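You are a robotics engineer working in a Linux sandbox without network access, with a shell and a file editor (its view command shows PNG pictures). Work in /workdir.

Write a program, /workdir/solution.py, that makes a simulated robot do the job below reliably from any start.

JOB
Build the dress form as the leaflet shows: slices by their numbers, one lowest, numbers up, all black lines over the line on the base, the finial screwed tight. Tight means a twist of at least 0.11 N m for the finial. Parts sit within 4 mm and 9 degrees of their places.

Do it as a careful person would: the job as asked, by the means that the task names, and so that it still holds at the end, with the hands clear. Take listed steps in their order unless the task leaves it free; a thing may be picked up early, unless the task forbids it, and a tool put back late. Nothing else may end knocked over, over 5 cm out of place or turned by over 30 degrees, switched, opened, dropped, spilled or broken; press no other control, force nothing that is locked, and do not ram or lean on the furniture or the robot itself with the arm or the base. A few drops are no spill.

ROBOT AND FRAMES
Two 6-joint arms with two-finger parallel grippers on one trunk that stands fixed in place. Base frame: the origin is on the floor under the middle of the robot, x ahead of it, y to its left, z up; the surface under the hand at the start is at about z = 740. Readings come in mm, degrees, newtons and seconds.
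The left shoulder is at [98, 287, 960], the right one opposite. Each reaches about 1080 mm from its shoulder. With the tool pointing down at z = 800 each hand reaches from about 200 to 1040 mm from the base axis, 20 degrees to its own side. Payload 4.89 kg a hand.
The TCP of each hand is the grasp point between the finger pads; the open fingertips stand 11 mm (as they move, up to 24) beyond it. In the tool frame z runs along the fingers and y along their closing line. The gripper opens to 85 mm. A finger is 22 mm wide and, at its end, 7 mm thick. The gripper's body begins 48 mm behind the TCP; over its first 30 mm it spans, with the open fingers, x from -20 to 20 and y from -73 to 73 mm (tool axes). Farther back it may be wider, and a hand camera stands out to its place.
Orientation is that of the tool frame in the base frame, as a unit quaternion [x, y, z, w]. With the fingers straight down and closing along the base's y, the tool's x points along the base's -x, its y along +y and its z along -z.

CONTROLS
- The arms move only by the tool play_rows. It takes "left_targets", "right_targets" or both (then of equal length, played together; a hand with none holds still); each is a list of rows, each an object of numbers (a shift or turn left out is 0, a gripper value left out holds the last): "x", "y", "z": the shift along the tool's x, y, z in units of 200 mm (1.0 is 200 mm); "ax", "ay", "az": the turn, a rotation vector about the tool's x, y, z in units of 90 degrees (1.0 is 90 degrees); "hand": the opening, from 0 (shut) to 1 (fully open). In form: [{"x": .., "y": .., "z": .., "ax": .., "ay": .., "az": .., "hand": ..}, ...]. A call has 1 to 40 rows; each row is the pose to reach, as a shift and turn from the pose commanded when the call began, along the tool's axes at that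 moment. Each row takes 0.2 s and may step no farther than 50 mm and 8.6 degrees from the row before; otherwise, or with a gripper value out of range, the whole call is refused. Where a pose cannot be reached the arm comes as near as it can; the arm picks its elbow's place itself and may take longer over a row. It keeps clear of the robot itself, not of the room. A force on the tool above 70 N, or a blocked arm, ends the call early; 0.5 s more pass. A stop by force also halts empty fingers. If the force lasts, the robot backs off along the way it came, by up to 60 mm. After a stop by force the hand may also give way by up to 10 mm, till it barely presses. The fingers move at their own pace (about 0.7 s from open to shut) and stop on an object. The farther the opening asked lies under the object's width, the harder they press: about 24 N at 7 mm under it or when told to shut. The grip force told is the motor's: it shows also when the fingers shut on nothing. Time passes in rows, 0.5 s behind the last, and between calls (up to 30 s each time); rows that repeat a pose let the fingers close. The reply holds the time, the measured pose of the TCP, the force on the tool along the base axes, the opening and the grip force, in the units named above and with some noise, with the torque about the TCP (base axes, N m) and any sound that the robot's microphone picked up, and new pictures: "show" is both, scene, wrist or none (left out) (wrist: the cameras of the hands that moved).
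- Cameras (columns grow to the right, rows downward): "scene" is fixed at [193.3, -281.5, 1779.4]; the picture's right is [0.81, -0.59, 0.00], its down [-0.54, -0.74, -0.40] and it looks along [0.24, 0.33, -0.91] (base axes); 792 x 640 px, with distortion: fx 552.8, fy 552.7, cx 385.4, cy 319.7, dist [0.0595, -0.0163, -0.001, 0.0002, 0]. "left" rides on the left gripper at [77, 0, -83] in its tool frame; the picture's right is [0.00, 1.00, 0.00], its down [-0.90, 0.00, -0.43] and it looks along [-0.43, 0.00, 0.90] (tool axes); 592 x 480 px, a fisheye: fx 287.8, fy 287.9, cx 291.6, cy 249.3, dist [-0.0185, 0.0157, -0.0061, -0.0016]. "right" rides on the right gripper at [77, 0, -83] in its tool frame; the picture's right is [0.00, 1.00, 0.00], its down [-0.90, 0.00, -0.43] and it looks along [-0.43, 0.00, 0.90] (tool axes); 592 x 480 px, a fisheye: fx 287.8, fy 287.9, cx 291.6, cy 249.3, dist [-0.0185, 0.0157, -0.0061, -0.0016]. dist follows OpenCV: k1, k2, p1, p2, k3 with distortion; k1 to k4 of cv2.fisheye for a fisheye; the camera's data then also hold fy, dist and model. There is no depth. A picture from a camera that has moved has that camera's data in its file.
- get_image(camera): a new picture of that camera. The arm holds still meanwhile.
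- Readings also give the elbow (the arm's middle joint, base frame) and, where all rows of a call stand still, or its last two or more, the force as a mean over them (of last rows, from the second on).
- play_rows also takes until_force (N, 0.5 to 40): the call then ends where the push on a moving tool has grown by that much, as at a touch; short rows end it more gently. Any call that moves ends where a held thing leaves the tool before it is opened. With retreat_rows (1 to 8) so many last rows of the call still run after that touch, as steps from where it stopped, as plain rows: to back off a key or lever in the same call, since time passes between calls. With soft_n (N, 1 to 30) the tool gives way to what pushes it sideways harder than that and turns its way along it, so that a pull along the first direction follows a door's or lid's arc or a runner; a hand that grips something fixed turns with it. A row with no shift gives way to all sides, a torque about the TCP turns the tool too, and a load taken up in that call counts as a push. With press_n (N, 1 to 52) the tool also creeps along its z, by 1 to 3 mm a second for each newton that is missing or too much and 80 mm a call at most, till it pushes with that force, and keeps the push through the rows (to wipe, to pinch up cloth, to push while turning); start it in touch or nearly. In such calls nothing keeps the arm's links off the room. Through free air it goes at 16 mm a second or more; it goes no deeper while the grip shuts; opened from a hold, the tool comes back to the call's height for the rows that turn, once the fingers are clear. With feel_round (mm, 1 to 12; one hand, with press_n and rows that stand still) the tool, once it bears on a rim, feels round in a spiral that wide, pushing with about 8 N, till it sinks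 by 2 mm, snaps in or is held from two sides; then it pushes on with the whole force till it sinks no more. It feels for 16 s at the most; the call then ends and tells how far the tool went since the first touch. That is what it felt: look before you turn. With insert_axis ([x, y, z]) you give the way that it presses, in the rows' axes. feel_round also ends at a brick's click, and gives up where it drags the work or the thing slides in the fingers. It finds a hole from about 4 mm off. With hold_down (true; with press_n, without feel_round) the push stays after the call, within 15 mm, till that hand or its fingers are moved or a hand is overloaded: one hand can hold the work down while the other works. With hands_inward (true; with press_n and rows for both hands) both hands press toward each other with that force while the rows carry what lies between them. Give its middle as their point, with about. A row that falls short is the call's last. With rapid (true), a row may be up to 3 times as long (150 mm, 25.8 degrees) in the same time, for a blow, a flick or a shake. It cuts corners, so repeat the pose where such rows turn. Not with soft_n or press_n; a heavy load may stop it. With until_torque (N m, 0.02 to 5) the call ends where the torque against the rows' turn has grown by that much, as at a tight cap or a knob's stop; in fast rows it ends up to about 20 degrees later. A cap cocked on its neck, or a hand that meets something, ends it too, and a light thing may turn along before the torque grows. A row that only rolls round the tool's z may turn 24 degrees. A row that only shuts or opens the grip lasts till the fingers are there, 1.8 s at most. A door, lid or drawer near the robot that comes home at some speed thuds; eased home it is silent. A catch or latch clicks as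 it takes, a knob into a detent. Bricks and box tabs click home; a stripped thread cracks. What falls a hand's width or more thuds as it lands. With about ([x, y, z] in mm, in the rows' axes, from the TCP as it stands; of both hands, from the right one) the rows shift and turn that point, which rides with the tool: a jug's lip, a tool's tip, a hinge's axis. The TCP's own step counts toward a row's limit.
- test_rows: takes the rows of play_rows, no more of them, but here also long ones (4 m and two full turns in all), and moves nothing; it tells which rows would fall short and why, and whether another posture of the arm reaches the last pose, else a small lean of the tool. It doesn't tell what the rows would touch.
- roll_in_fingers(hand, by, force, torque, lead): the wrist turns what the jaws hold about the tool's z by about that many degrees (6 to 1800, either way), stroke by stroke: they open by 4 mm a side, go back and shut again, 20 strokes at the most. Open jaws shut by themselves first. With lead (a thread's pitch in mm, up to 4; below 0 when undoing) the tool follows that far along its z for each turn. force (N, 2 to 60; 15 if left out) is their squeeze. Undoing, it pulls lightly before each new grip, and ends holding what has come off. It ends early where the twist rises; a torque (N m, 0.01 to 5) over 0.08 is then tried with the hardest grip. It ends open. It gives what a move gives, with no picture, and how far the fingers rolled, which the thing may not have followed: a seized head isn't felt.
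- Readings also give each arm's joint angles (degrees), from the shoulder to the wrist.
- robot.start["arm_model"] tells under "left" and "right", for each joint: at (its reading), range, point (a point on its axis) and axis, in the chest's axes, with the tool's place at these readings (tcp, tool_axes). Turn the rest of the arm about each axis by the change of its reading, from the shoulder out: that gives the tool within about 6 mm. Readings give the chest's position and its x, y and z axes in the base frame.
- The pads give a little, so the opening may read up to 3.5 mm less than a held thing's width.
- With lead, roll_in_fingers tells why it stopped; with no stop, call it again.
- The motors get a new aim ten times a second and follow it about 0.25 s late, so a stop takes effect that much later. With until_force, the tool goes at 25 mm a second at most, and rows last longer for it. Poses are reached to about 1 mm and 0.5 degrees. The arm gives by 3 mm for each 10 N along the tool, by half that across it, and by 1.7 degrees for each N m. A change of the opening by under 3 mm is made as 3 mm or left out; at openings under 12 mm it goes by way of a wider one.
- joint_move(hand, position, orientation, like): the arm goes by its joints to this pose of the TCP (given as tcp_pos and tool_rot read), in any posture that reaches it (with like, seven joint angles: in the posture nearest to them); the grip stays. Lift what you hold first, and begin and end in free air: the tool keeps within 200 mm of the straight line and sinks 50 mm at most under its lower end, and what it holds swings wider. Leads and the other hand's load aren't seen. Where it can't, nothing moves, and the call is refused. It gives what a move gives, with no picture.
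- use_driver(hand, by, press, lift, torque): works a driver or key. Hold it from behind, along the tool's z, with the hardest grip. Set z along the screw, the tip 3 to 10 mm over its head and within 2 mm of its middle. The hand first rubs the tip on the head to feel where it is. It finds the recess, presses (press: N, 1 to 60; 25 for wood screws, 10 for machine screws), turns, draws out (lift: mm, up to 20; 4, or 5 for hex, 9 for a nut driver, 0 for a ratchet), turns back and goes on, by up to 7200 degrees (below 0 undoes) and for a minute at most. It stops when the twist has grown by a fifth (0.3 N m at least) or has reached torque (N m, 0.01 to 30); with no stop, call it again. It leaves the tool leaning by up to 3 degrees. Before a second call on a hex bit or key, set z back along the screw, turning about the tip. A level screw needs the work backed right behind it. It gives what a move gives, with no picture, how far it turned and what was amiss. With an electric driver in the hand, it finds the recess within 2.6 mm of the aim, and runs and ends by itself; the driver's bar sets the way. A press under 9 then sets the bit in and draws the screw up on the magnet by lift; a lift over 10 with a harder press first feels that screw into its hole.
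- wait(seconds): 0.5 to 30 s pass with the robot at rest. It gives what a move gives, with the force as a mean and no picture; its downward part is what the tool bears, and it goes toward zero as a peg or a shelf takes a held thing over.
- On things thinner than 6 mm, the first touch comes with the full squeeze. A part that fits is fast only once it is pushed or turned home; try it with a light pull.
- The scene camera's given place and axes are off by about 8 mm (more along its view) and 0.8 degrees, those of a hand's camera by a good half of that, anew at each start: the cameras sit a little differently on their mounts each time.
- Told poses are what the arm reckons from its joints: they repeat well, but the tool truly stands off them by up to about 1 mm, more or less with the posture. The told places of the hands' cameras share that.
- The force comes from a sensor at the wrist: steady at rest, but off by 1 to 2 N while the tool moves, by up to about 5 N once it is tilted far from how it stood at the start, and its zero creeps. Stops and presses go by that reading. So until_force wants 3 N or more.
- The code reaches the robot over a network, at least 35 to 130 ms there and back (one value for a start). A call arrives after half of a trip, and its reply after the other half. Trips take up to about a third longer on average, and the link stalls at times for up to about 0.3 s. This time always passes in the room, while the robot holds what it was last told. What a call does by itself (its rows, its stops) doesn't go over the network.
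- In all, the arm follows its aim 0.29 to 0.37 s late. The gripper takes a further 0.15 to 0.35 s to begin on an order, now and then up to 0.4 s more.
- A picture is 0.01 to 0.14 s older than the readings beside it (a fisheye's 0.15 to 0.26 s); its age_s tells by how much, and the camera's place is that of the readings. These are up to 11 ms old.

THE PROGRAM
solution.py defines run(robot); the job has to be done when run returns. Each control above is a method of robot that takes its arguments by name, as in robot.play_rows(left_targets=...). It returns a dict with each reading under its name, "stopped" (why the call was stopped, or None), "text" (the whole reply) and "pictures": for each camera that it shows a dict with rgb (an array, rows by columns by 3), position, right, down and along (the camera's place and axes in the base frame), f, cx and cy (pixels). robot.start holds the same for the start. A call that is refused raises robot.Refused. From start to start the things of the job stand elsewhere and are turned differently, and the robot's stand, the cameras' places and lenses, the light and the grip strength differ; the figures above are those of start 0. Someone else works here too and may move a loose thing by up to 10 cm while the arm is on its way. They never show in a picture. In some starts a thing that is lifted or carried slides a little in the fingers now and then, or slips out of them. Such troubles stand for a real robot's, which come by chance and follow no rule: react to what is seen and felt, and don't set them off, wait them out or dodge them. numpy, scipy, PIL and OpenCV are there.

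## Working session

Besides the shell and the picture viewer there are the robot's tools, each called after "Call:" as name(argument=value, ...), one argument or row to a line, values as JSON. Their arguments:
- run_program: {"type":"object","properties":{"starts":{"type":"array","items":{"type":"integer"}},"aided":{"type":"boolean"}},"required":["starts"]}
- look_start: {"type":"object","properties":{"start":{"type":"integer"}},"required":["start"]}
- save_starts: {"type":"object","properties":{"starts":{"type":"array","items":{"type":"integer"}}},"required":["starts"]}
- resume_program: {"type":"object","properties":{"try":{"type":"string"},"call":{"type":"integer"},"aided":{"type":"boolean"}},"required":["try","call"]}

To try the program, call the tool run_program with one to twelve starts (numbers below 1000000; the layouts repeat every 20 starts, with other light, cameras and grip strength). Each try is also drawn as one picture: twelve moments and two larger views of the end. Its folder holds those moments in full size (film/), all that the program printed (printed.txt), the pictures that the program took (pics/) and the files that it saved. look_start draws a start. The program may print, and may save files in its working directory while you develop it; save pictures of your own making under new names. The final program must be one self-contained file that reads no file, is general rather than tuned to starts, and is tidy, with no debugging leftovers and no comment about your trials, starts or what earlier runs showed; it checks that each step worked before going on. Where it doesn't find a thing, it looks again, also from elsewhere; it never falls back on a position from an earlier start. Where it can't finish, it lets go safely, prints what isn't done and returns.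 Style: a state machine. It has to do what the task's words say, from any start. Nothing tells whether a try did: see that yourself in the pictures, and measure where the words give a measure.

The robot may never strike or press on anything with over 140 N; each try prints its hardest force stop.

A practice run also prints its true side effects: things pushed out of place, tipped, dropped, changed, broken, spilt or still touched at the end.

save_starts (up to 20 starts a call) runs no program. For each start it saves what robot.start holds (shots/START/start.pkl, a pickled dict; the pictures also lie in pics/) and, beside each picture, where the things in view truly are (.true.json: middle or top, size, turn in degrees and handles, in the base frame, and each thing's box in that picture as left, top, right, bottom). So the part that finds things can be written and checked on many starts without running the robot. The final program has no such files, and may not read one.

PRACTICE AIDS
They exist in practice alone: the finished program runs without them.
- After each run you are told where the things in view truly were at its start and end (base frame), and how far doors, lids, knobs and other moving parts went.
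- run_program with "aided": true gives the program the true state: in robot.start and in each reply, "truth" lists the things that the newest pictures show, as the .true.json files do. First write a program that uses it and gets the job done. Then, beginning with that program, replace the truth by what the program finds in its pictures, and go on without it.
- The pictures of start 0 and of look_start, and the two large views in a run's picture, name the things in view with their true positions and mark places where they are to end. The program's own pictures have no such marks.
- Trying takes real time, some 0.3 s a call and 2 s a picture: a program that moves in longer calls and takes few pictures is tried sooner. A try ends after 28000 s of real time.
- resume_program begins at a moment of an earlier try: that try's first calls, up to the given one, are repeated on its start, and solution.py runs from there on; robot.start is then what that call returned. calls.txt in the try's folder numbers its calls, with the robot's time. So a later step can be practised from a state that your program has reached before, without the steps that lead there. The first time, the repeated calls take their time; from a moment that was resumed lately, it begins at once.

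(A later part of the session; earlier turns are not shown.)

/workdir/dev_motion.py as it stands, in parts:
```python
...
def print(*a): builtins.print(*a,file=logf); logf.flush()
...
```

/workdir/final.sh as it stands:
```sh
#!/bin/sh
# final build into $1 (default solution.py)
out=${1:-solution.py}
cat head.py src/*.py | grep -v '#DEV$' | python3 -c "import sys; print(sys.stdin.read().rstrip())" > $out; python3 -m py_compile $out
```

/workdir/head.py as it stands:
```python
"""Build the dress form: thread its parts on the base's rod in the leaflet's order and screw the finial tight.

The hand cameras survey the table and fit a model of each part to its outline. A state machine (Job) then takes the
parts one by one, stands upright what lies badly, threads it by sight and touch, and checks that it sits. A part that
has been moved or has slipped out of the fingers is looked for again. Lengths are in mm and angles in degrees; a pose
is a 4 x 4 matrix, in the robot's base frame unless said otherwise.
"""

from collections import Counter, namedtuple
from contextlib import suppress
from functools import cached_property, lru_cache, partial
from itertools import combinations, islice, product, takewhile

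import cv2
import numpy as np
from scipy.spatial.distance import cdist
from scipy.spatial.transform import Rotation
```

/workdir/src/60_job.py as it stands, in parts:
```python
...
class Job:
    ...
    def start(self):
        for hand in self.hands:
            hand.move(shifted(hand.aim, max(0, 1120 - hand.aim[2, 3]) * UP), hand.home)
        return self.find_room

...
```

```bash
cd /workdir && for s in 23 27 30; do echo --- $s; n=$(grep -n TROUBLE runs/015_start$s/log.txt | head -1 | cut -d: -f1); sed -n "$((n-14)),$((n+3))p" runs/015_start$s/log.txt | cut -c1-260; done; echo; sed -n 490,525p runs/015_start34/log.txt | cut -c1-260
```

```text
--- 23
r 10  [ 487.18 -163.33 1046.09] err [-0.08  0.73  0.31  0.04  0.08  0.15] F [-0.6 -1.6 -1.3] w 34.1 18.1 t 94.7  
r 5  [ 538.92 -141.9  1046.09] err [ 0.18  0.1   0.01 -0.01  0.11 -0.29] F [-0.9 -1.4 -0.9] w 34.1 18.0 t 96.4  
hold [ 0.33  0.5   0.02 -0.    0.01  0.  ] 0.69 0.69
   snap 3
rod (array([ 0.66, -0.21]), 0.43) (array([-0.92,  0.42]), 0.37) (array([ 1.02, -0.29]), 0.42)
   snap 4
   snap 5
r 8  [ 491.99 -102.57 1039.07] err [ 0.11 -0.13 -0.67 -0.    0.12 -0.29] F [-0.2 -1.4 -1.1] w 34.1 18.1 t 98.8  
rel [ -0.14  -0.04 272.13   0.11  -0.04  -0.29]
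== ball thread 98.8 cpu 21
r 7 {'until_force': 3} [ 492.03 -102.62 1032.5 ] err [-0.03 -0.18  0.4  -0.    0.07 -0.19] F [-0.4 -1.2 -0.6] w 34.1 18.0 t 100.9  
r 14 {'until_force': 6} [ 492.03 -102.62 1004.86] err [ 0.37 -0.08 -0.26 -0.04  0.1  -0.06] F [-0.1 -1.6 -0.8] w 34.1 17.9 t 104.3  
== ball lower 104.3 cpu 21
r 39 {'until_force': 7} [ 492.1 -103.1  974.1] err [0. 0. 0. 0. 0. 0.] F [-0.5 -1.6 -1.4] w 30.0 0.1 t 106.1 stopped in row 6 (right hand): the held thing left the tool; the commanded pose is now the 
TROUBLE stopped in row 6 (right hand): the held thing left the tool; the commanded pose is now the measured one 
== ball recover 106.1 cpu 21
r 2  [ 492.1 -103.1  974.1] err [ 0.1 -0.4  0.2  0.   0.   0. ] F [-0.17 -1.32 -0.93] w 30.0 0.0 t 107.1  
r 1  [ 492.1 -103.1  974.1] err [ 0.1 -0.4  0.2  0.   0.   0. ] F [-0.17 -1.31 -0.92] w 48.7 0.1 t 108.4  
--- 27
r 10  [ 531.93  -53.87 1046.09] err [ 0.17 -0.23  0.41  0.17  0.15  0.07] F [ 1.3 -0.4  0. ] w 34.0 17.3 t 97.7  
r 5  [ 585.34  -70.71 1046.09] err [ 0.36 -0.49 -0.59  0.12 -0.2  -0.29] F [0.9 0.  0.2] w 34.0 17.1 t 99.6  
hold [ 0.06 -0.06  0.02  0.    0.    0.  ] 0.63 0.63
   snap 3
rod (array([0.65, 0.18]), 0.47) (array([-0.74,  0.47]), 0.38) (array([1.19, 0.08]), 0.47)
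   snap 4
   snap 5
r 8  [ 574.74  -10.75 1039.07] err [ 0.36 -0.25 -0.27  0.17 -0.1  -0.16] F [1.2 0.1 0.5] w 34.0 17.1 t 102.1  
rel [ -0.04  -0.46 272.56  -0.05  -0.2   -0.16]
== ball thread 102.1 cpu 21
r 7 {'until_force': 3} [ 574.87  -10.84 1032.21] err [ 0.23 -0.06 -0.41  0.11 -0.07 -0.1 ] F [ 1.  -0.4  0.6] w 34.0 17.1 t 104.3  
r 14 {'until_force': 6} [ 574.87  -10.84 1005.65] err [-0.07 -0.16 -0.05  0.11 -0.07 -0.1 ] F [ 1.5 -0.3  0.3] w 34.0 17.4 t 107.8  
== ball lower 107.8 cpu 21
r 39 {'until_force': 7} [574.5 -10.8 944.5] err [0. 0. 0. 0. 0. 0.] F [1.6 0.3 0.7] w 30.0 0.1 t 110.9 stopped in row 12 (right hand): the held thing left the tool; the commanded pose is now th 
TROUBLE stopped in row 12 (right hand): the held thing left the tool; the commanded pose is now the measured one 
== ball recover 110.9 cpu 21
r 2  [574.5 -10.8 944.5] err [-0.1   0.   -0.2  -0.06  0.08  0.03] F [1.49 0.3  0.93] w 30.0 0.1 t 112.1  
r 1  [574.5 -10.8 944.5] err [-0.1   0.   -0.2  -0.06  0.08  0.03] F [1.46 0.28 0.96] w 48.8 0.0 t 113.4  
--- 30
r 10  [ 545.23 -180.56 1046.09] err [-0.33  1.06 -0.19 -0.17 -0.05 -0.02] F [-1.6  1.7  0.7] w 34.1 19.2 t 103.4  
r 5  [ 601.23 -179.58 1046.09] err [-0.13 -0.12 -0.09 -0.09 -0.12 -0.06] F [-1.5  1.5  0.6] w 34.1 19.0 t 105.3  
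hold [ 0.29  0.14 -0.03  0.    0.01 -0.  ] 0.64 0.64
   snap 3
rod (array([-0.69,  0.84]), 0.44) (array([-1.08,  0.88]), 0.43) (array([-0.35,  0.82]), 0.42)
   snap 4
   snap 5
r 8  [ 571.35 -127.22 1039.12] err [-0.25 -0.08 -0.42 -0.09 -0.12 -0.06] F [-1.6  1.9  1.2] w 34.1 18.7 t 108.0  
rel [ -0.12   0.18 272.36  -0.12   0.09  -0.06]
== ball thread 108.0 cpu 22
r 7 {'until_force': 3} [ 571.26 -127.25 1032.41] err [ 0.14 -0.25  0.09 -0.06 -0.08 -0.04] F [-1.1  1.6  1.3] w 34.1 18.8 t 110.1  
r 14 {'until_force': 6} [ 571.26 -127.25 1005.25] err [ 0.14  0.15  0.05 -0.06 -0.08 -0.04] F [-1.7  1.7  1.1] w 34.1 18.9 t 113.7  
== ball lower 113.7 cpu 22
r 39 {'until_force': 7} [ 571.6 -127.3  972.2] err [0. 0. 0. 0. 0. 0.] F [-1.9  1.9  1. ] w 29.1 0.1 t 115.7 stopped in row 7 (right hand): the held thing left the tool; the commanded pose is now the 
TROUBLE stopped in row 7 (right hand): the held thing left the tool; the commanded pose is now the measured one 
== ball recover 115.7 cpu 22
r 2  [ 571.6 -127.3  972.2] err [-0.2  0.   0.   0.   0.   0. ] F [-1.91  1.93  1.1 ] w 29.1 0.0 t 116.8  
r 1  [ 571.6 -127.3  972.2] err [-0.1  0.   0.   0.   0.   0. ] F [-1.91  1.91  1.12] w 48.4 0.0 t 118.2  

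seen [-0.32 -0.1   0.    0.    0.    0.24] 0.58 True
   snap 42
  nb slice 9 0.55
reads 0.98 0.69
== slice 4 grip 534.2 cpu 56
l 10 {'until_force': 4} [618.84 374.51 771.1 ] err [-0.14 -0.61  0.1   0.07  0.25 -0.01] F [-1.5  1.5 -1.9] w 67.2 0.0 t 537.0  
l 1  [618.84 374.51 771.1 ] err [-0.24 -0.51  0.   -0.25  0.03  0.06] F [-1.52  1.65 -2.14] w 46.4 0.1 t 538.3  
l 1  [618.84 374.51 771.1 ] err [-0.24 -0.41  0.1  -0.37  0.04 -0.04] F [-1.47  1.77 -2.01] w 43.6 0.8 t 539.8  
l 1  [618.84 374.51 771.1 ] err [-0.34 -0.21 -0.1  -0.25  0.03  0.06] F [-1.53  1.88 -0.69] w 42.0 2.8 t 541.0  
l 1  [618.84 374.51 771.1 ] err [-0.34 -0.21 -0.1  -0.25  0.03  0.06] F [-1.39  1.8  -2.23] w 40.4 6.8 t 542.1  
l 1  [618.84 374.51 771.1 ] err [-0.34 -0.21 -0.1  -0.25  0.03  0.06] F [-1.4   1.77 -2.29] w 40.4 6.4 t 543.0  
l 4  [618.3 374.3 815.7] err [0. 0. 0. 0. 0. 0.] F [-0.9  1.8 -2.6] w 39.2 4.9 t 544.1 stopped in row 4 (left hand): the held thing left the tool; the commanded pose is now the  
TROUBLE stopped in row 4 (left hand): the held thing left the tool; the commanded pose is now the measured one 
== slice 4 recover 544.1 cpu 56
l 2  [618.3 374.3 815.7] err [ 0.2  0.  -0.2  0.   0.   0. ] F [-1.04  1.43 -2.89] w 39.2 5.1 t 545.1  
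l 5  [618.3 374.3 835.7] err [-0.3 -0.1  0.1  0.   0.   0. ] F [-1.5  1.8 -2.9] w 39.2 5.0 t 546.8  
== slice 4 set_down 546.8 cpu 56
l 12  [553.91  21.1  808.1 ] err [-0.41  0.1   0.2   0.01  0.09 -0.22] F [-1.4  1.7 -2.5] w 39.2 5.1 t 550.2  
hold [-0.08 -1.22 -2.88  3.1  -0.88  1.78] 0.51 0.41
   snap 43
l 3  [553.64  21.17 782.43] err [ 0.36 -0.07  0.07  0.    0.03 -0.07] F [-1.   1.2 -2.5] w 39.2 4.7 t 551.6  
l 16 {'until_force': 3} [553.76  21.14 770.6 ] err [-0.16  0.06  0.   -0.02 -0.03 -0.1 ] F [-1.   1.5 -2.1] w 39.2 4.3 t 554.3 stopped in row 11 (left hand): the force on the tool changed by as much as was asked; the  
l 1  [553.76  21.14 770.6 ] err [-0.26  0.06  0.   -0.02 -0.03 -0.1 ] F [-1.2   1.75 -2.27] w 59.6 0.0 t 555.6  
l 4  [553.76  21.14 815.6 ] err [-0.06  0.06 -0.2  -0.02 -0.03 -0.1 ] F [-1.   1.2 -2.8] w 59.6 0.1 t 557.1  
== slice 4 plan 557.1 cpu 56
grasp right [559.09  12.81 740.    -0.     0.   -58.49] tool az 122 lean 55 direct 66 
== slice 4 approach 557.1 cpu 56
l 21  [ 340.  440. 1220.] err [-2.2  -0.5  -0.5  -0.   -0.11  0.34] F [ 0.1  0.  -0.3] w 59.6 0.2 t 562.3  
r 17  [565.02   4.9  808.1 ] err [ 0.08 -0.1  -0.6  -0.02  0.26 -0.19] F [ 0.4 -1.5  4.6] w 66.0 0.0 t 566.4  
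seen [-0.01 -0.83  0.    0.   -0.   -1.91] 0.49 True
   snap 44
  nb slice 5 0.41
reads 0.97 0.68
== slice 4 grip 566.4 cpu 56
r 9 {'until_force': 4} [564.04   4.28 763.1 ] err [ 0.06 -0.18  0.3   0.17 -0.08  0.25] F [ 0.4 -1.3  5. ] w 66.0 0.0 t 569.0  
r 1  [564.04   4.28 763.1 ] err [-0.04 -0.18  0.4   0.17 -0.07 -0.1 ] F [ 0.27 -1.26  5.17] w 47.2 0.0 t 570.5  
```

```bash
cd /workdir && ls runs/015_start34 | grep -v -E '^s[0-9]|^state' ; grep -n -E " 12(3[4-9]|4[0-9])\.[0-9]" runs/015_start34/calls.txt | cut -c1-250; head -3 runs/015_start34/calls.txt | cut -c1-250; sed -n 1150,1175p runs/015_start34/log.txt | cut -c1-200; for r in runs/015_*; do echo $r; grep -E "^twist|^finial seen|hold_down" $r/log.txt | cut -c1-230 | sed 's/| stops so far[^|]*//' | tail -5; done
```

```text
calls.txt
film
film.png
log.txt
pics
printed.txt
room001.pkl
room002.pkl
room086.pkl
solution.py
722:722 1234.7 s play_rows
723:723 1236.3 s play_rows
724:724 1236.7 s test_rows
725:725 1241.0 s play_rows
726:726 1241.0 s get_image
727:727 1242.7 s play_rows
728:728 1242.8 s get_image
729:729 1245.2 s play_rows
730:730 1246.5 s play_rows
731:731 1247.9 s play_rows
732:732 1248.1 s test_rows
1 3.5 s play_rows
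2 6.8 s play_rows
3 6.9 s get_image
ORACLE [ 604.79  -38.54 1040.27] 1 (row 23: the arm would meet the robot's body; short by 4.0 mm and 6.0 degrees; no clear po
ORACLE [ 604.79  -38.54 1040.27] 1 (row 23: the arm would meet the robot's body; short by 4.0 mm and 6.0 degrees; no clear po
ORACLE [ 604.79  -38.54 1040.27] 1 (row 23: the arm would meet the robot's body; short by 4.0 mm and 6.0 degrees; no clear po
ORACLE [ 604.79  -38.54 1040.27] 2 (row 19: the arm would meet the robot's body; short by 29.0 mm and 9.0 degrees; no clear p
l 18  [ 693.68  115.42 1040.27] err [ 1.02 -0.12 -0.57 -0.05  0.17 -0.32] F [-1.3  2.4 -2.6] w 85.2 0.0 t 1488.8  
l 24  [ 640.6    62.1  1040.15] err [-0.3  -0.    0.25  0.14  0.01 -0.14] F [-0.9  1.6 -2.4] w 85.2 0.1 t 1494.5  
l 24  [ 591.04   12.78 1040.27] err [-0.04 -0.08 -0.17 -0.07 -0.02  0.09] F [-1.2  0.2 -1.5] w 85.2 0.1 t 1499.9  
finial seen [ 0.25  0.03  1.35 -0.    0.    0.  ] 0.43 True
   snap 117
   snap 118
== None finish 1499.9 cpu 99
l 24  [ 365.42  396.74 1201.79] err [-1.42 -0.34 -0.09 -0.15 -0.12  0.1 ] F [ 0.7 -0.2  0.4] w 85.2 0.1 t 1505.7  
l 5  [ 340.  440. 1220.] err [-0.6  -0.6  -0.6   0.11 -0.34 -0.11] F [ 0.3 -0.1  0.4] w 85.2 0.1 t 1507.6  
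runs/015_start10
l 5 {'press_n': 15, 'hold_down': True} [542.9 -68.6 777.4] err [ 0.    0.    0.   -0.36 -0.26 -0.08] F [-1.83 -1.12 12.54] w 0.0 32.1 t 1275.2  
twist [ 570.3  -117.1  1045.3   -13.2  -177.79   -1.07] 38.4 clock: 1337.6 | fingers rolled: 720.0 | strokes: 6
twist [ 570.4  -117.1  1035.     13.84  179.24   -0.54] 38.0 clock: 1393.4 | fingers rolled: 720.0 | strokes: 6
twist [ 570.8  -117.2  1036.8     7.92  179.83    0.18] 38.0 clock: 1456.0 | fingers rolled: 678.0 | strokes: 7 | stopped: the twist at the wrist rose to the torque asked for
finial seen [-0.56  0.2   1.07  0.   -0.    0.  ] 0.49 True
runs/015_start17
l 5 {'press_n': 15, 'hold_down': True} [662.5  38.4 774.8] err [ 0.    0.    0.   -0.58 -0.64 -0.04] F [-4.08 -2.8  13.88] w 0.0 31.1 t 1115.9  
twist [ 678.4   -19.9  1040.3    14.53  178.84    0.  ] 38.0 clock: 1178.0 | fingers rolled: 720.0 | strokes: 6
twist [ 678.    -19.7  1035.2    14.88  178.69   -0.18] 38.0 clock: 1231.5 | fingers rolled: 720.0 | strokes: 6
twist [ 677.6   -20.   1037.1   -14.01 -179.11   -0.36] 38.0 clock: 1293.1 | fingers rolled: 679.0 | strokes: 7 | stopped: the twist at the wrist rose to the torque asked for
finial seen [ 0.46 -0.31  2.75 -0.    0.    0.  ] 0.48 True
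runs/015_start18
l 5 {'press_n': 15, 'hold_down': True} [421.4   6.  775.4] err [ 0.    0.    0.   -0.38 -0.47 -0.13] F [-0.62  3.96 12.51] w 0.0 18.0 t 1062.4  
twist [ 436.4   -52.3  1041.1    -8.43  179.23   -1.08] 38.3 clock: 1124.6 | fingers rolled: 720.0 | strokes: 6
twist [ 436.6   -52.8  1036.      8.09 -179.7    -1.62] 38.3 clock: 1178.3 | fingers rolled: 720.0 | strokes: 6
twist [ 436.6   -52.6  1034.7    13.99 -178.88   -0.36] 38.3 clock: 1239.9 | fingers rolled: 671.0 | strokes: 7 | stopped: the twist at the wrist rose to the torque asked for
finial seen [ 1.05 -0.51  2.18 -0.01 -0.   -0.  ] 0.44 True
runs/015_start22
l 5 {'press_n': 15, 'hold_down': True} [409.2  36.1 778. ] err [ 0.    0.    0.   -0.53  0.08 -0.26] F [-0.29 -1.16 13.51] w 0.0 24.6 t 1093.0  
twist [ 436.1   -11.1  1041.2    11.63  178.59    0.18] 38.3 clock: 1154.7 | fingers rolled: 720.0 | strokes: 6
twist [ 436.9   -10.9  1035.7   -10.8  -179.56   -0.36] 38.0 clock: 1210.4 | fingers rolled: 720.0 | strokes: 6
twist [ 436.8   -10.8  1037.2    -4.85 -179.47    1.08] 38.3 clock: 1271.8 | fingers rolled: 671.0 | strokes: 7 | stopped: the twist at the wrist rose to the torque asked for
finial seen [-0.97 -0.03  1.77 -0.   -0.    0.  ] 0.55 True
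runs/015_start23
l 5 {'press_n': 15, 'hold_down': True} [461.  -46.7 777.3] err [ 0.    0.    0.   -0.61 -0.58 -0.25] F [-1.63  0.94 13.93] w 0.0 21.3 t 1012.8  
twist [ 488.3   -95.2  1039.3   -12.36 -178.77   -0.72] 37.9 clock: 1073.4 | fingers rolled: 720.0 | strokes: 6
twist [ 488.    -95.   1035.7    11.88  179.61    0.18] 37.9 clock: 1128.6 | fingers rolled: 720.0 | strokes: 6
twist [ 488.5   -95.1  1036.5    -5.92 -179.33   -1.08] 38.4 clock: 1189.1 | fingers rolled: 679.0 | strokes: 7 | stopped: the twist at the wrist rose to the torque asked for
finial seen [ 0.55 -0.09  1.46  0.    0.   -0.  ] 0.52 True
runs/015_start24
l 5 {'press_n': 15, 'hold_down': True} [464.4 -88.  775.3] err [ 0.    0.    0.   -0.82 -0.14  0.08] F [ 0.68  2.99 13.12] w 0.0 27.1 t 1103.6  
twist [ 464.   -147.4  1040.2    -7.19  179.51   -0.54] 38.3 clock: 1167.0 | fingers rolled: 720.0 | strokes: 6
twist [ 464.5  -147.5  1035.8     7.74 -179.83   -1.62] 38.0 clock: 1221.5 | fingers rolled: 720.0 | strokes: 6
twist [ 464.5  -147.3  1036.7    -6.65  179.53   -0.36] 38.3 clock: 1285.3 | fingers rolled: 681.0 | strokes: 7 | stopped: the twist at the wrist rose to the torque asked for
finial seen [ 0.1  -0.11  1.47 -0.    0.   -0.  ] 0.45 True
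runs/015_start26
l 5 {'press_n': 15, 'hold_down': True} [687.9 -18.3 777.8] err [ 0.    0.    0.   -0.32 -0.7  -0.07] F [-0.32 -1.   12.52] w 0.0 20.7 t 1245.7  
twist [ 716.5   -65.6  1039.5    -7.89 -179.25   -1.61] 38.4 clock: 1308.5 | fingers rolled: 720.0 | strokes: 6
twist [ 716.    -65.1  1035.8     8.62  179.45   -0.9 ] 38.4 clock: 1362.6 | fingers rolled: 720.0 | strokes: 6
twist [ 715.3   -65.5  1037.1    -3.05 -179.29   -0.72] 38.4 clock: 1423.9 | fingers rolled: 672.0 | strokes: 7 | stopped: the twist at the wrist rose to the torque asked for
finial seen [ 0.15 -0.16  1.72  0.    0.   -0.  ] 0.52 True
runs/015_start27
l 5 {'press_n': 15, 'hold_down': True} [547.6  46.3 777.3] err [ 0.    0.    0.   -0.36 -0.26 -0.08] F [-4.58  0.78 13.41] w 0.0 34.7 t 1160.7  
twist [ 577.3    -2.5  1038.8    12.41  179.46    0.54] 38.0 clock: 1226.5 | fingers rolled: 720.0 | strokes: 6
twist [ 578.5    -2.8  1035.6   -12.03 -179.25   -0.72] 38.0 clock: 1283.3 | fingers rolled: 720.0 | strokes: 6
twist [ 577.4    -2.8  1035.7    12.06  179.59    1.08] 38.0 clock: 1346.5 | fingers rolled: 676.0 | strokes: 7 | stopped: the twist at the wrist rose to the torque asked for
finial seen [ 0.23  0.97  2.54 -0.   -0.01  0.  ] 0.52 True
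runs/015_start28
l 5 {'press_n': 15, 'hold_down': True} [449.2 -15.3 773.9] err [ 0.    0.    0.   -0.7  -0.3  -0.24] F [ 0.12 -0.76 12.54] w 0.0 31.7 t 1016.6  
twist [ 465.6   -73.9  1039.7     5.76  179.79    0.  ] 37.8 clock: 1080.1 | fingers rolled: 720.0 | strokes: 6
twist [ 466.5   -74.1  1035.7    -4.67 -179.71   -0.54] 37.8 clock: 1137.0 | fingers rolled: 720.0 | strokes: 6
twist [ 465.7   -74.1  1036.1     0.54  179.88    0.  ] 37.8 clock: 1201.6 | fingers rolled: 675.0 | strokes: 7 | stopped: the twist at the wrist rose to the torque asked for
finial seen [-0.74  0.26  1.16  0.   -0.   -0.  ] 0.44 True
runs/015_start30
l 5 {'press_n': 15, 'hold_down': True} [542.8 -69.2 778.1] err [ 0.    0.    0.   -0.32 -0.4  -0.02] F [ 0.16  1.27 13.35] w 0.0 10.4 t 1310.3  
twist [ 571.5  -117.1  1038.8    14.03  179.34    0.72] 38.5 clock: 1374.2 | fingers rolled: 720.0 | strokes: 6
twist [ 572.2  -117.2  1035.1   -13.65 -179.02   -0.  ] 38.5 clock: 1429.8 | fingers rolled: 720.0 | strokes: 6
twist [ 570.8  -117.4  1036.1     7.34  178.93    0.36] 38.5 clock: 1492.9 | fingers rolled: 675.0 | strokes: 7 | stopped: the twist at the wrist rose to the torque asked for
finial seen [ 0.5   0.49  0.35  0.01 -0.    0.  ] 0.53 True
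runs/015_start34
r 5 {'press_n': 15, 'hold_down': True} [678.  -44.7 775.5] err [ 0.    0.    0.    0.57 -0.39  0.28] F [ 0.08 -1.29 12.77] w 0.0 14.5 t 1293.3  
twist [ 692.1    12.1  1039.5     1.26 -179.42   -1.08] 38.4 clock: 1356.4 | fingers rolled: 720.0 | strokes: 6
twist [ 692.3    12.7  1034.9     0.72 -179.99    1.44] 38.4 clock: 1410.7 | fingers rolled: 720.0 | strokes: 6
twist [ 693.7    13.1  1037.5     9.89 -179.38   -0.36] 38.4 clock: 1471.9 | fingers rolled: 710.0 | strokes: 7 | stopped: the twist at the wrist rose to the torque asked for
finial seen [ 0.25  0.03  1.35 -0.    0.    0.  ] 0.43 True
runs/015_start37
l 5 {'press_n': 15, 'hold_down': True} [663.6  39.  775.4] err [ 0.    0.    0.   -0.65 -0.14 -0.14] F [-4.17  1.37 12.9 ] w 0.0 26.9 t 1172.2  
twist [ 680.    -19.9  1043.2    12.74  178.85    1.26] 38.4 clock: 1234.7 | fingers rolled: 720.0 | strokes: 6
twist [ 679.8   -20.1  1035.3   -12.18 -178.78   -0.9 ] 38.0 clock: 1289.6 | fingers rolled: 720.0 | strokes: 6
twist [ 678.2   -20.1  1036.8    -7.54 -179.26    1.26] 38.0 clock: 1351.5 | fingers rolled: 678.0 | strokes: 7 | stopped: the twist at the wrist rose to the torque asked for
finial seen [-0.2  -0.6   2.74 -0.    0.    0.  ] 0.47 True
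```

View /workdir/runs/015_start34/film.png

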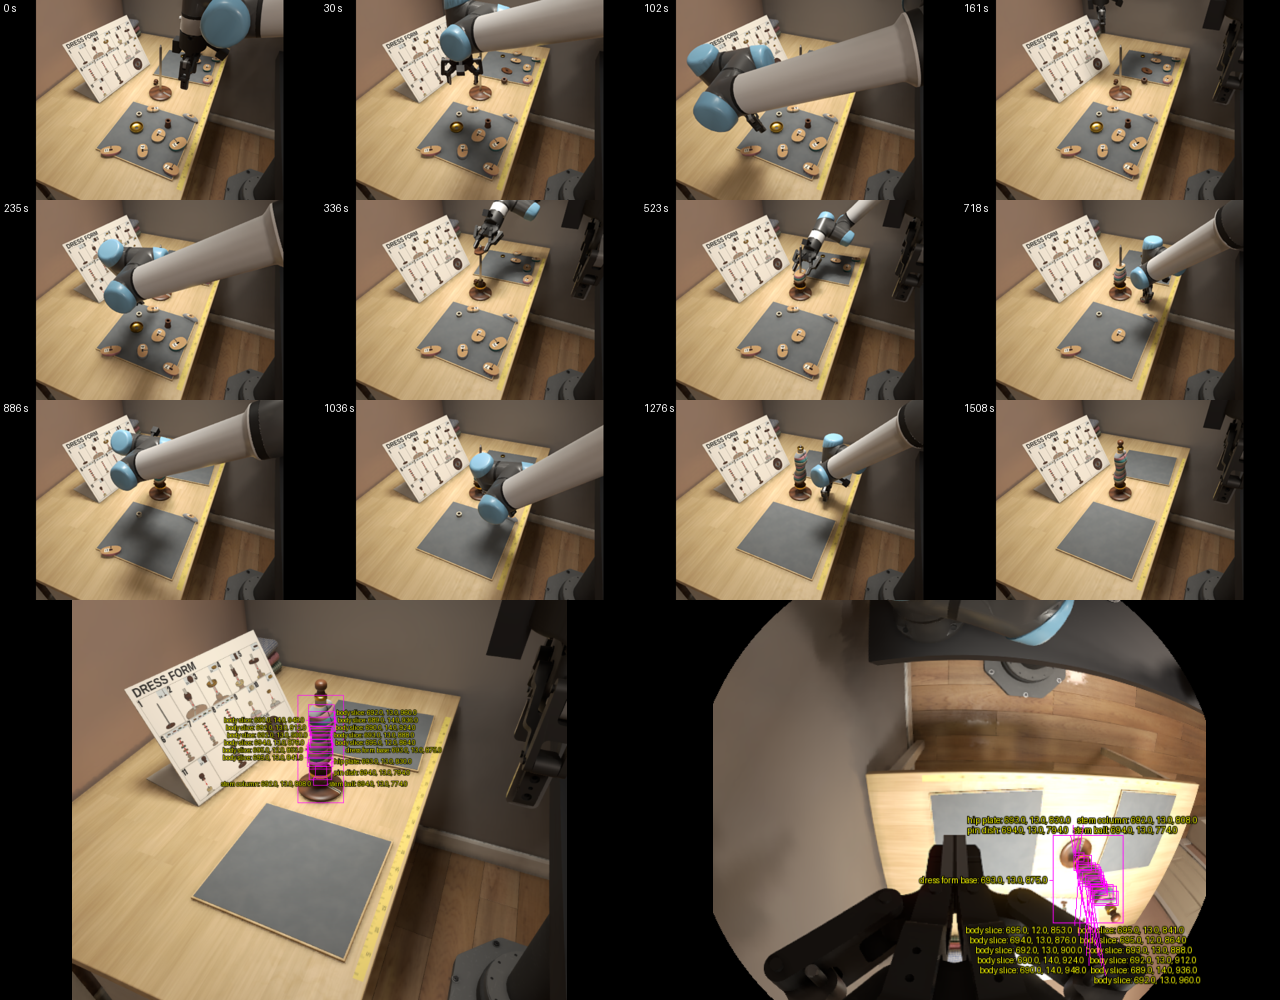

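```bash
cd /workdir && cat > solution.py <<'E'
import numpy as np
def show(tag, r):
    print(tag, r['clock'], 'R', r['right_tcp_pos'], r['right_force'], r['right_torque'], r['right_grip_width'], r['right_finger_force'], 'L', r['left_tcp_pos'], r['left_force'], (r.get('stopped') or '')[:90])
def run(robot):
    show('start', robot.start)
    print(robot.start['left_elbow'], robot.start['right_elbow'], robot.start['left_joint angles'], robot.start['right_joint angles'])
    rows = [dict(z=(k + 1) * 0.95 / 200) for k in range(2)]
    show('down', robot.play_rows(left_targets=rows, until_force=3))
    for k in range(6):
        show('wait', robot.wait(seconds=0.5))
    show('down', robot.play_rows(left_targets=[dict(z=(k + 1) * 0.95 / 200) for k in range(12)], until_force=3))
    for k in range(6):
        show('wait', robot.wait(seconds=2))
E
```

```text
(no output)
```

Call:
resume_program(
  try="015_start34",
  call=729,
  aided=true,
)

```text
start 34: the program ran to its end; ended at 1269 s after 14 calls; force stops 1, the hardest at 70 N; side effects: form finial is still touched; picture: runs/016_start34/film.png
truly, at the start (base frame, mm): dress form base middle [693.0, 12.0, 875.0], turned -99.0 degrees; stem ball middle [608.0, -119.0, 757.0], turned -151.0 degrees; pin dish middle [697.0, 269.0, 754.0], turned -2.0 degrees; stem column middle [579.0, 207.0, 765.0], turned -86.0 degrees; hip plate middle [624.0, -220.0, 752.0], turned -24.0 degrees; body slice middle [617.0, -434.0, 753.0], turned 74.0 degrees; body slice middle [508.0, 283.0, 754.0], turned 57.0 degrees; body slice middle [494.0, -181.0, 754.0], turned 82.0 degrees; body slice middle [623.0, 365.0, 754.0], turned -65.0 degrees; body slice middle [677.0, 142.0, 754.0], turned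 -155.0 degrees; body slice middle [494.0, -399.0, 754.0], turned 16.0 degrees; body slice middle [497.0, 394.0, 754.0], turned -6.0 degrees; body slice middle [604.0, -340.0, 754.0], turned -10.0 degrees; body slice middle [594.0, 275.0, 754.0], turned -93.0 degrees; body slice middle [521.0, -288.0, 754.0], turned -84.0 degrees; body slice middle [734.0, 407.0, 754.0], turned 32.0 degrees
truly, at the end (base frame, mm): dress form base middle [693.0, 12.0, 875.0], turned -99.0 degrees; stem ball middle [693.0, 13.0, 774.0], turned 128.0 degrees; pin dish middle [693.0, 12.0, 794.0], turned 8.0 degrees; stem column middle [692.0, 12.0, 808.0], turned -89.0 degrees; hip plate middle [693.0, 12.0, 830.0], turned -100.0 degrees; body slice middle [695.0, 12.0, 841.0], turned -99.0 degrees; body slice middle [695.0, 12.0, 853.0], turned -99.0 degrees; body slice middle [695.0, 12.0, 864.0], turned -99.0 degrees; body slice middle [694.0, 12.0, 876.0], turned -99.0 degrees; body slice middle [693.0, 12.0, 888.0], turned -100.0 degrees; body slice middle [692.0, 12.0, 900.0], turned -99.0 degrees; body slice middle [691.0, 13.0, 912.0], turned -99.0 degrees; body slice middle [689.0, 13.0, 924.0], turned -99.0 degrees; body slice middle [689.0, 13.0, 936.0], turned -99.0 degrees; body slice middle [689.0, 13.0, 948.0], turned -99.0 degrees; body slice middle [692.0, 13.0, 960.0], turned -99.0 degrees
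start 1245.2 R [677.2, -44.7, 775.7] [0.2, -1.1, 15.4] [-0.02, 0.08, 0.22] 0.0 14.6 L [692.7, 12.8, 1045.5] [-0.3, 0.3, 0.6] 
[287.1, 318.0, 1304.9] [402.1, -389.9, 1210.0] [22.5, 35.8, 0.0, 56.7, 92.5, 90.0, 22.8] [3.8, 53.9, 0.0, 104.8, 188.5, 34.6, 124.6]
down 1246.5 R [677.5, -44.6, 776.6] [1.0, -1.1, 2.7] [-0.18, 0.11, 0.19] 0.0 17.7 L [693.0, 12.4, 1042.9] [-0.3, 0.5, 0.1] stopped in row 2 (right hand): the force on the tool passed its limit at 70 N (the reading
wait 1247.5 R [677.5, -44.8, 776.3] [0.9, -1.2, 2.5] [-0.17, 0.11, 0.18] 0.0 17.2 L [693.0, 12.4, 1042.7] [-0.7, 0.7, 0.1] 
wait 1248.5 R [677.5, -44.8, 776.4] [1.0, -1.0, 2.5] [-0.18, 0.1, 0.18] 0.0 16.9 L [693.0, 12.4, 1042.7] [-0.4, 0.7, 0.3] 
wait 1249.6 R [677.5, -44.8, 776.3] [0.9, -1.0, 2.6] [-0.19, 0.1, 0.17] 0.0 17.1 L [693.0, 12.4, 1042.7] [-0.3, 0.6, 0.2] 
wait 1250.7 R [677.5, -44.8, 776.4] [0.8, -1.2, 2.8] [-0.21, 0.1, 0.18] 0.0 17.4 L [693.0, 12.4, 1042.7] [-0.4, 0.9, 0.1] 
wait 1251.7 R [677.5, -44.8, 776.3] [0.9, -1.1, 2.6] [-0.18, 0.1, 0.18] 0.0 17.4 L [693.0, 12.4, 1042.7] [-0.3, 0.7, 0.3] 
wait 1252.8 R [677.5, -44.8, 776.4] [0.9, -1.1, 2.4] [-0.16, 0.1, 0.19] 0.0 17.4 L [693.0, 12.4, 1042.7] [-0.3, 0.7, 0.2] 
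down 1254.0 R [677.5, -44.7, 776.4] [1.0, -1.1, 2.8] [-0.22, 0.12, 0.19] 0.0 17.7 L [692.6, 12.1, 1041.8] [-1.1, 0.2, 0.5] stopped in row 3 (left hand): the force on the tool changed by as much as was asked; the c
wait 1256.5 R [677.5, -44.8, 776.4] [1.1, -1.2, 2.5] [-0.17, 0.12, 0.21] 0.0 17.5 L [692.6, 12.1, 1041.8] [-1.3, -0.1, 0.5] 
wait 1259.1 R [677.5, -44.8, 776.4] [1.0, -1.2, 2.4] [-0.16, 0.1, 0.19] 0.0 17.5 L [692.6, 12.1, 1041.8] [-1.1, -0.2, 0.4] 
wait 1261.6 R [677.5, -44.8, 776.4] [1.1, -1.1, 3.0] [-0.23, 0.14, 0.2] 0.0 17.5 L [692.6, 12.1, 1041.8] [-0.9, 0.2, 0.4] 
wait 1264.2 R [677.5, -44.8, 776.4] [1.1, -1.2, 2.6] [-0.18, 0.12, 0.2] 0.0 17.3 L [692.6, 12.1, 1041.8] [-1.2, -0.1, 0.3] 
wait 1266.7 R [677.5, -44.8, 776.4] [0.7, -1.3, 2.6] [-0.16, 0.09, 0.15] 0.0 17.5 L [692.6, 12.1, 1041.8] [-0.8, -0.2, 0.4] 
wait 1269.3 R [677.5, -44.8, 776.4] [0.9, -1.1, 2.9] [-0.22, 0.12, 0.18] 0.0 17.2 L [692.6, 12.1, 1041.8] [-1.1, 0.1, 0.2]
```

```bash
cd /workdir && cat > solution.py <<'E'
import numpy as np
def show(tag, r):
    print(tag, r['clock'], 'R', r['right_tcp_pos'], r['right_force'], r['right_grip_width'], 'L', r['left_tcp_pos'], r['left_force'], (r.get('stopped') or '')[:90])
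def run(robot):
    for k in range(5):
        show('wait', robot.wait(seconds=0.5))
    show('wait', robot.wait(seconds=10))
    show('down', robot.play_rows(left_targets=[dict(z=(k + 1) * 0.95 / 200) for k in range(12)], until_force=3))
    for k in range(2):
        show('wait', robot.wait(seconds=2))
E
```

```text
(no output)
```

Call:
resume_program(
  try="015_start34",
  call=729,
  aided=true,
)

```text
start 34: the program ran to its end; ended at 1268 s after 9 calls; force stops 0; side effects: form base is still touched; form finial is still touched; picture: runs/017_start34/film.png
truly, at the start (base frame, mm): dress form base middle [693.0, 12.0, 875.0], turned -99.0 degrees; stem ball middle [608.0, -119.0, 757.0], turned -151.0 degrees; pin dish middle [697.0, 269.0, 754.0], turned -2.0 degrees; stem column middle [579.0, 207.0, 765.0], turned -86.0 degrees; hip plate middle [624.0, -220.0, 752.0], turned -24.0 degrees; body slice middle [617.0, -434.0, 753.0], turned 74.0 degrees; body slice middle [508.0, 283.0, 754.0], turned 57.0 degrees; body slice middle [494.0, -181.0, 754.0], turned 82.0 degrees; body slice middle [623.0, 365.0, 754.0], turned -65.0 degrees; body slice middle [677.0, 142.0, 754.0], turned -155.0 degrees; body slice middle [494.0, -399.0, 754.0], turned 16.0 degrees; body slice middle [497.0, 394.0, 754.0], turned -6.0 degrees; body slice middle [604.0, -340.0, 754.0], turned -10.0 degrees; body slice middle [594.0, 275.0, 754.0], turned -93.0 degrees; body slice middle [521.0, -288.0, 754.0], turned -84.0 degrees; body slice middle [734.0, 407.0, 754.0], turned 32.0 degrees
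truly, at the end (base frame, mm): dress form base middle [693.0, 12.0, 875.0], turned -99.0 degrees; stem ball middle [693.0, 13.0, 774.0], turned 128.0 degrees; pin dish middle [693.0, 12.0, 794.0], turned 8.0 degrees; stem column middle [692.0, 12.0, 808.0], turned -89.0 degrees; hip plate middle [693.0, 12.0, 830.0], turned -100.0 degrees; body slice middle [695.0, 12.0, 840.0], turned -99.0 degrees; body slice middle [695.0, 12.0, 852.0], turned -99.0 degrees; body slice middle [695.0, 12.0, 864.0], turned -99.0 degrees; body slice middle [694.0, 12.0, 876.0], turned -99.0 degrees; body slice middle [693.0, 12.0, 888.0], turned -100.0 degrees; body slice middle [692.0, 12.0, 900.0], turned -99.0 degrees; body slice middle [691.0, 13.0, 912.0], turned -99.0 degrees; body slice middle [689.0, 13.0, 924.0], turned -99.0 degrees; body slice middle [689.0, 13.0, 936.0], turned -99.0 degrees; body slice middle [689.0, 13.0, 948.0], turned -99.0 degrees; body slice middle [691.0, 12.0, 959.0], turned -99.0 degrees
wait 1246.2 R [677.2, -44.7, 775.7] [0.0, -1.2, 15.6] 0.0 L [692.7, 12.8, 1045.5] [-0.3, 0.0, 0.6] 
wait 1247.3 R [677.2, -44.7, 775.7] [0.0, -0.9, 15.6] 0.0 L [692.7, 12.8, 1045.5] [-0.1, -0.1, 0.8] 
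wait 1248.3 R [677.2, -44.7, 775.7] [0.1, -0.7, 15.3] 0.0 L [692.7, 12.8, 1045.5] [-0.7, 0.0, 0.7] 
wait 1249.4 R [677.2, -44.7, 775.7] [0.3, -0.9, 15.8] 0.0 L [692.6, 12.8, 1045.5] [-0.4, -0.1, 0.8] 
wait 1250.4 R [677.2, -44.7, 775.7] [0.1, -1.0, 15.5] 0.0 L [692.6, 12.8, 1045.5] [0.0, 0.2, 0.6] 
wait 1261.0 R [677.2, -44.7, 775.7] [0.4, -1.1, 15.4] 0.0 L [692.7, 12.8, 1045.5] [-0.3, 0.0, 0.6] 
down 1262.6 R [677.5, -45.2, 775.6] [1.2, -1.9, 15.1] 0.0 L [692.7, 12.2, 1041.5] [-1.5, -1.9, 0.7] stopped in row 6 (left hand): the force on the tool changed by as much as was asked; the c
wait 1265.2 R [677.5, -45.2, 775.6] [0.8, -1.8, 15.1] 0.0 L [692.7, 12.2, 1041.5] [-1.4, -1.7, 0.3] 
wait 1267.7 R [677.5, -45.2, 775.6] [1.1, -2.2, 15.2] 0.0 L [692.7, 12.2, 1041.5] [-1.4, -1.8, 0.5]
```

```bash
cd /workdir && cat > solution.py <<'E'
import numpy as np
def show(tag, r):
    print(tag, r['clock'], 'R', r['right_tcp_pos'], r['right_force'], r['right_grip_width'], 'L', r['left_tcp_pos'], r['left_force'], (r.get('stopped') or '')[:90])
def run(robot):
    show('up', robot.play_rows(left_targets=[dict(z=-(k + 1) * 0.95 / 200) for k in range(4)], until_force=3))
    for k in range(4):
        show('down', robot.play_rows(left_targets=[dict(z=(k + 1) * 0.95 / 200) for k in range(14)], until_force=3))
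        show('up', robot.play_rows(left_targets=[dict(z=-(k + 1) * 0.95 / 200) for k in range(4)]))
E
```

```text
(no output)
```

Call:
resume_program(
  try="015_start34",
  call=729,
  aided=true,
)

```text
start 34: the program ran to its end; ended at 1261 s after 9 calls; force stops 0; side effects: form base is still touched; form finial is still touched; picture: runs/018_start34/film.png
truly, at the start (base frame, mm): dress form base middle [693.0, 12.0, 875.0], turned -99.0 degrees; stem ball middle [608.0, -119.0, 757.0], turned -151.0 degrees; pin dish middle [697.0, 269.0, 754.0], turned -2.0 degrees; stem column middle [579.0, 207.0, 765.0], turned -86.0 degrees; hip plate middle [624.0, -220.0, 752.0], turned -24.0 degrees; body slice middle [617.0, -434.0, 753.0], turned 74.0 degrees; body slice middle [508.0, 283.0, 754.0], turned 57.0 degrees; body slice middle [494.0, -181.0, 754.0], turned 82.0 degrees; body slice middle [623.0, 365.0, 754.0], turned -65.0 degrees; body slice middle [677.0, 142.0, 754.0], turned -155.0 degrees; body slice middle [494.0, -399.0, 754.0], turned 16.0 degrees; body slice middle [497.0, 394.0, 754.0], turned -6.0 degrees; body slice middle [604.0, -340.0, 754.0], turned -10.0 degrees; body slice middle [594.0, 275.0, 754.0], turned -93.0 degrees; body slice middle [521.0, -288.0, 754.0], turned -84.0 degrees; body slice middle [734.0, 407.0, 754.0], turned 32.0 degrees
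truly, at the end (base frame, mm): dress form base middle [693.0, 12.0, 875.0], turned -99.0 degrees; stem ball middle [693.0, 13.0, 774.0], turned 128.0 degrees; pin dish middle [693.0, 12.0, 794.0], turned 8.0 degrees; stem column middle [692.0, 12.0, 808.0], turned -89.0 degrees; hip plate middle [693.0, 12.0, 830.0], turned -100.0 degrees; body slice middle [695.0, 12.0, 840.0], turned -99.0 degrees; body slice middle [695.0, 12.0, 852.0], turned -99.0 degrees; body slice middle [695.0, 12.0, 864.0], turned -99.0 degrees; body slice middle [694.0, 12.0, 876.0], turned -98.0 degrees; body slice middle [693.0, 12.0, 888.0], turned -99.0 degrees; body slice middle [692.0, 12.0, 900.0], turned -99.0 degrees; body slice middle [691.0, 12.0, 912.0], turned -99.0 degrees; body slice middle [689.0, 13.0, 924.0], turned -99.0 degrees; body slice middle [689.0, 13.0, 936.0], turned -99.0 degrees; body slice middle [689.0, 13.0, 948.0], turned -99.0 degrees; body slice middle [691.0, 12.0, 959.0], turned -99.0 degrees
up 1246.6 R [677.2, -44.7, 775.7] [0.5, -1.1, 15.5] 0.0 L [692.8, 13.4, 1049.0] [0.2, 0.1, 0.1] 
down 1249.2 R [677.4, -45.0, 775.6] [0.6, -1.6, 15.1] 0.0 L [692.6, 12.2, 1041.8] [0.9, -1.3, -0.2] stopped in row 10 (left hand): the force on the tool changed by as much as was asked; the 
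up 1250.7 R [677.4, -45.0, 775.6] [0.8, -1.7, 15.2] 0.0 L [693.3, 12.6, 1046.0] [-0.1, 0.5, -0.4] 
down 1252.4 R [677.4, -45.0, 775.6] [1.1, -1.8, 15.0] 0.0 L [692.7, 12.4, 1041.9] [0.3, 0.0, 0.5] stopped in row 6 (left hand): the force on the tool changed by as much as was asked; the c
up 1253.9 R [677.4, -45.0, 775.6] [1.0, -1.7, 14.8] 0.0 L [692.9, 12.8, 1045.7] [-0.2, 0.6, 0.1] 
down 1255.8 R [677.4, -45.1, 775.6] [1.0, -2.1, 15.0] 0.0 L [692.3, 12.5, 1042.0] [0.2, 0.0, 0.3] stopped in row 7 (left hand): the force on the tool changed by as much as was asked; the c
up 1257.3 R [677.4, -45.1, 775.6] [0.8, -2.0, 14.9] 0.0 L [692.8, 12.8, 1045.6] [0.3, -0.2, 0.1] 
down 1259.4 R [677.4, -45.1, 775.6] [0.8, -1.8, 14.8] 0.0 L [692.6, 12.7, 1041.8] [0.3, 0.0, 0.2] stopped in row 8 (left hand): the force on the tool changed by as much as was asked; the c
up 1260.8 R [677.4, -45.1, 775.6] [0.6, -1.9, 15.1] 0.0 L [692.6, 12.6, 1045.6] [0.2, 0.0, -0.2]
```

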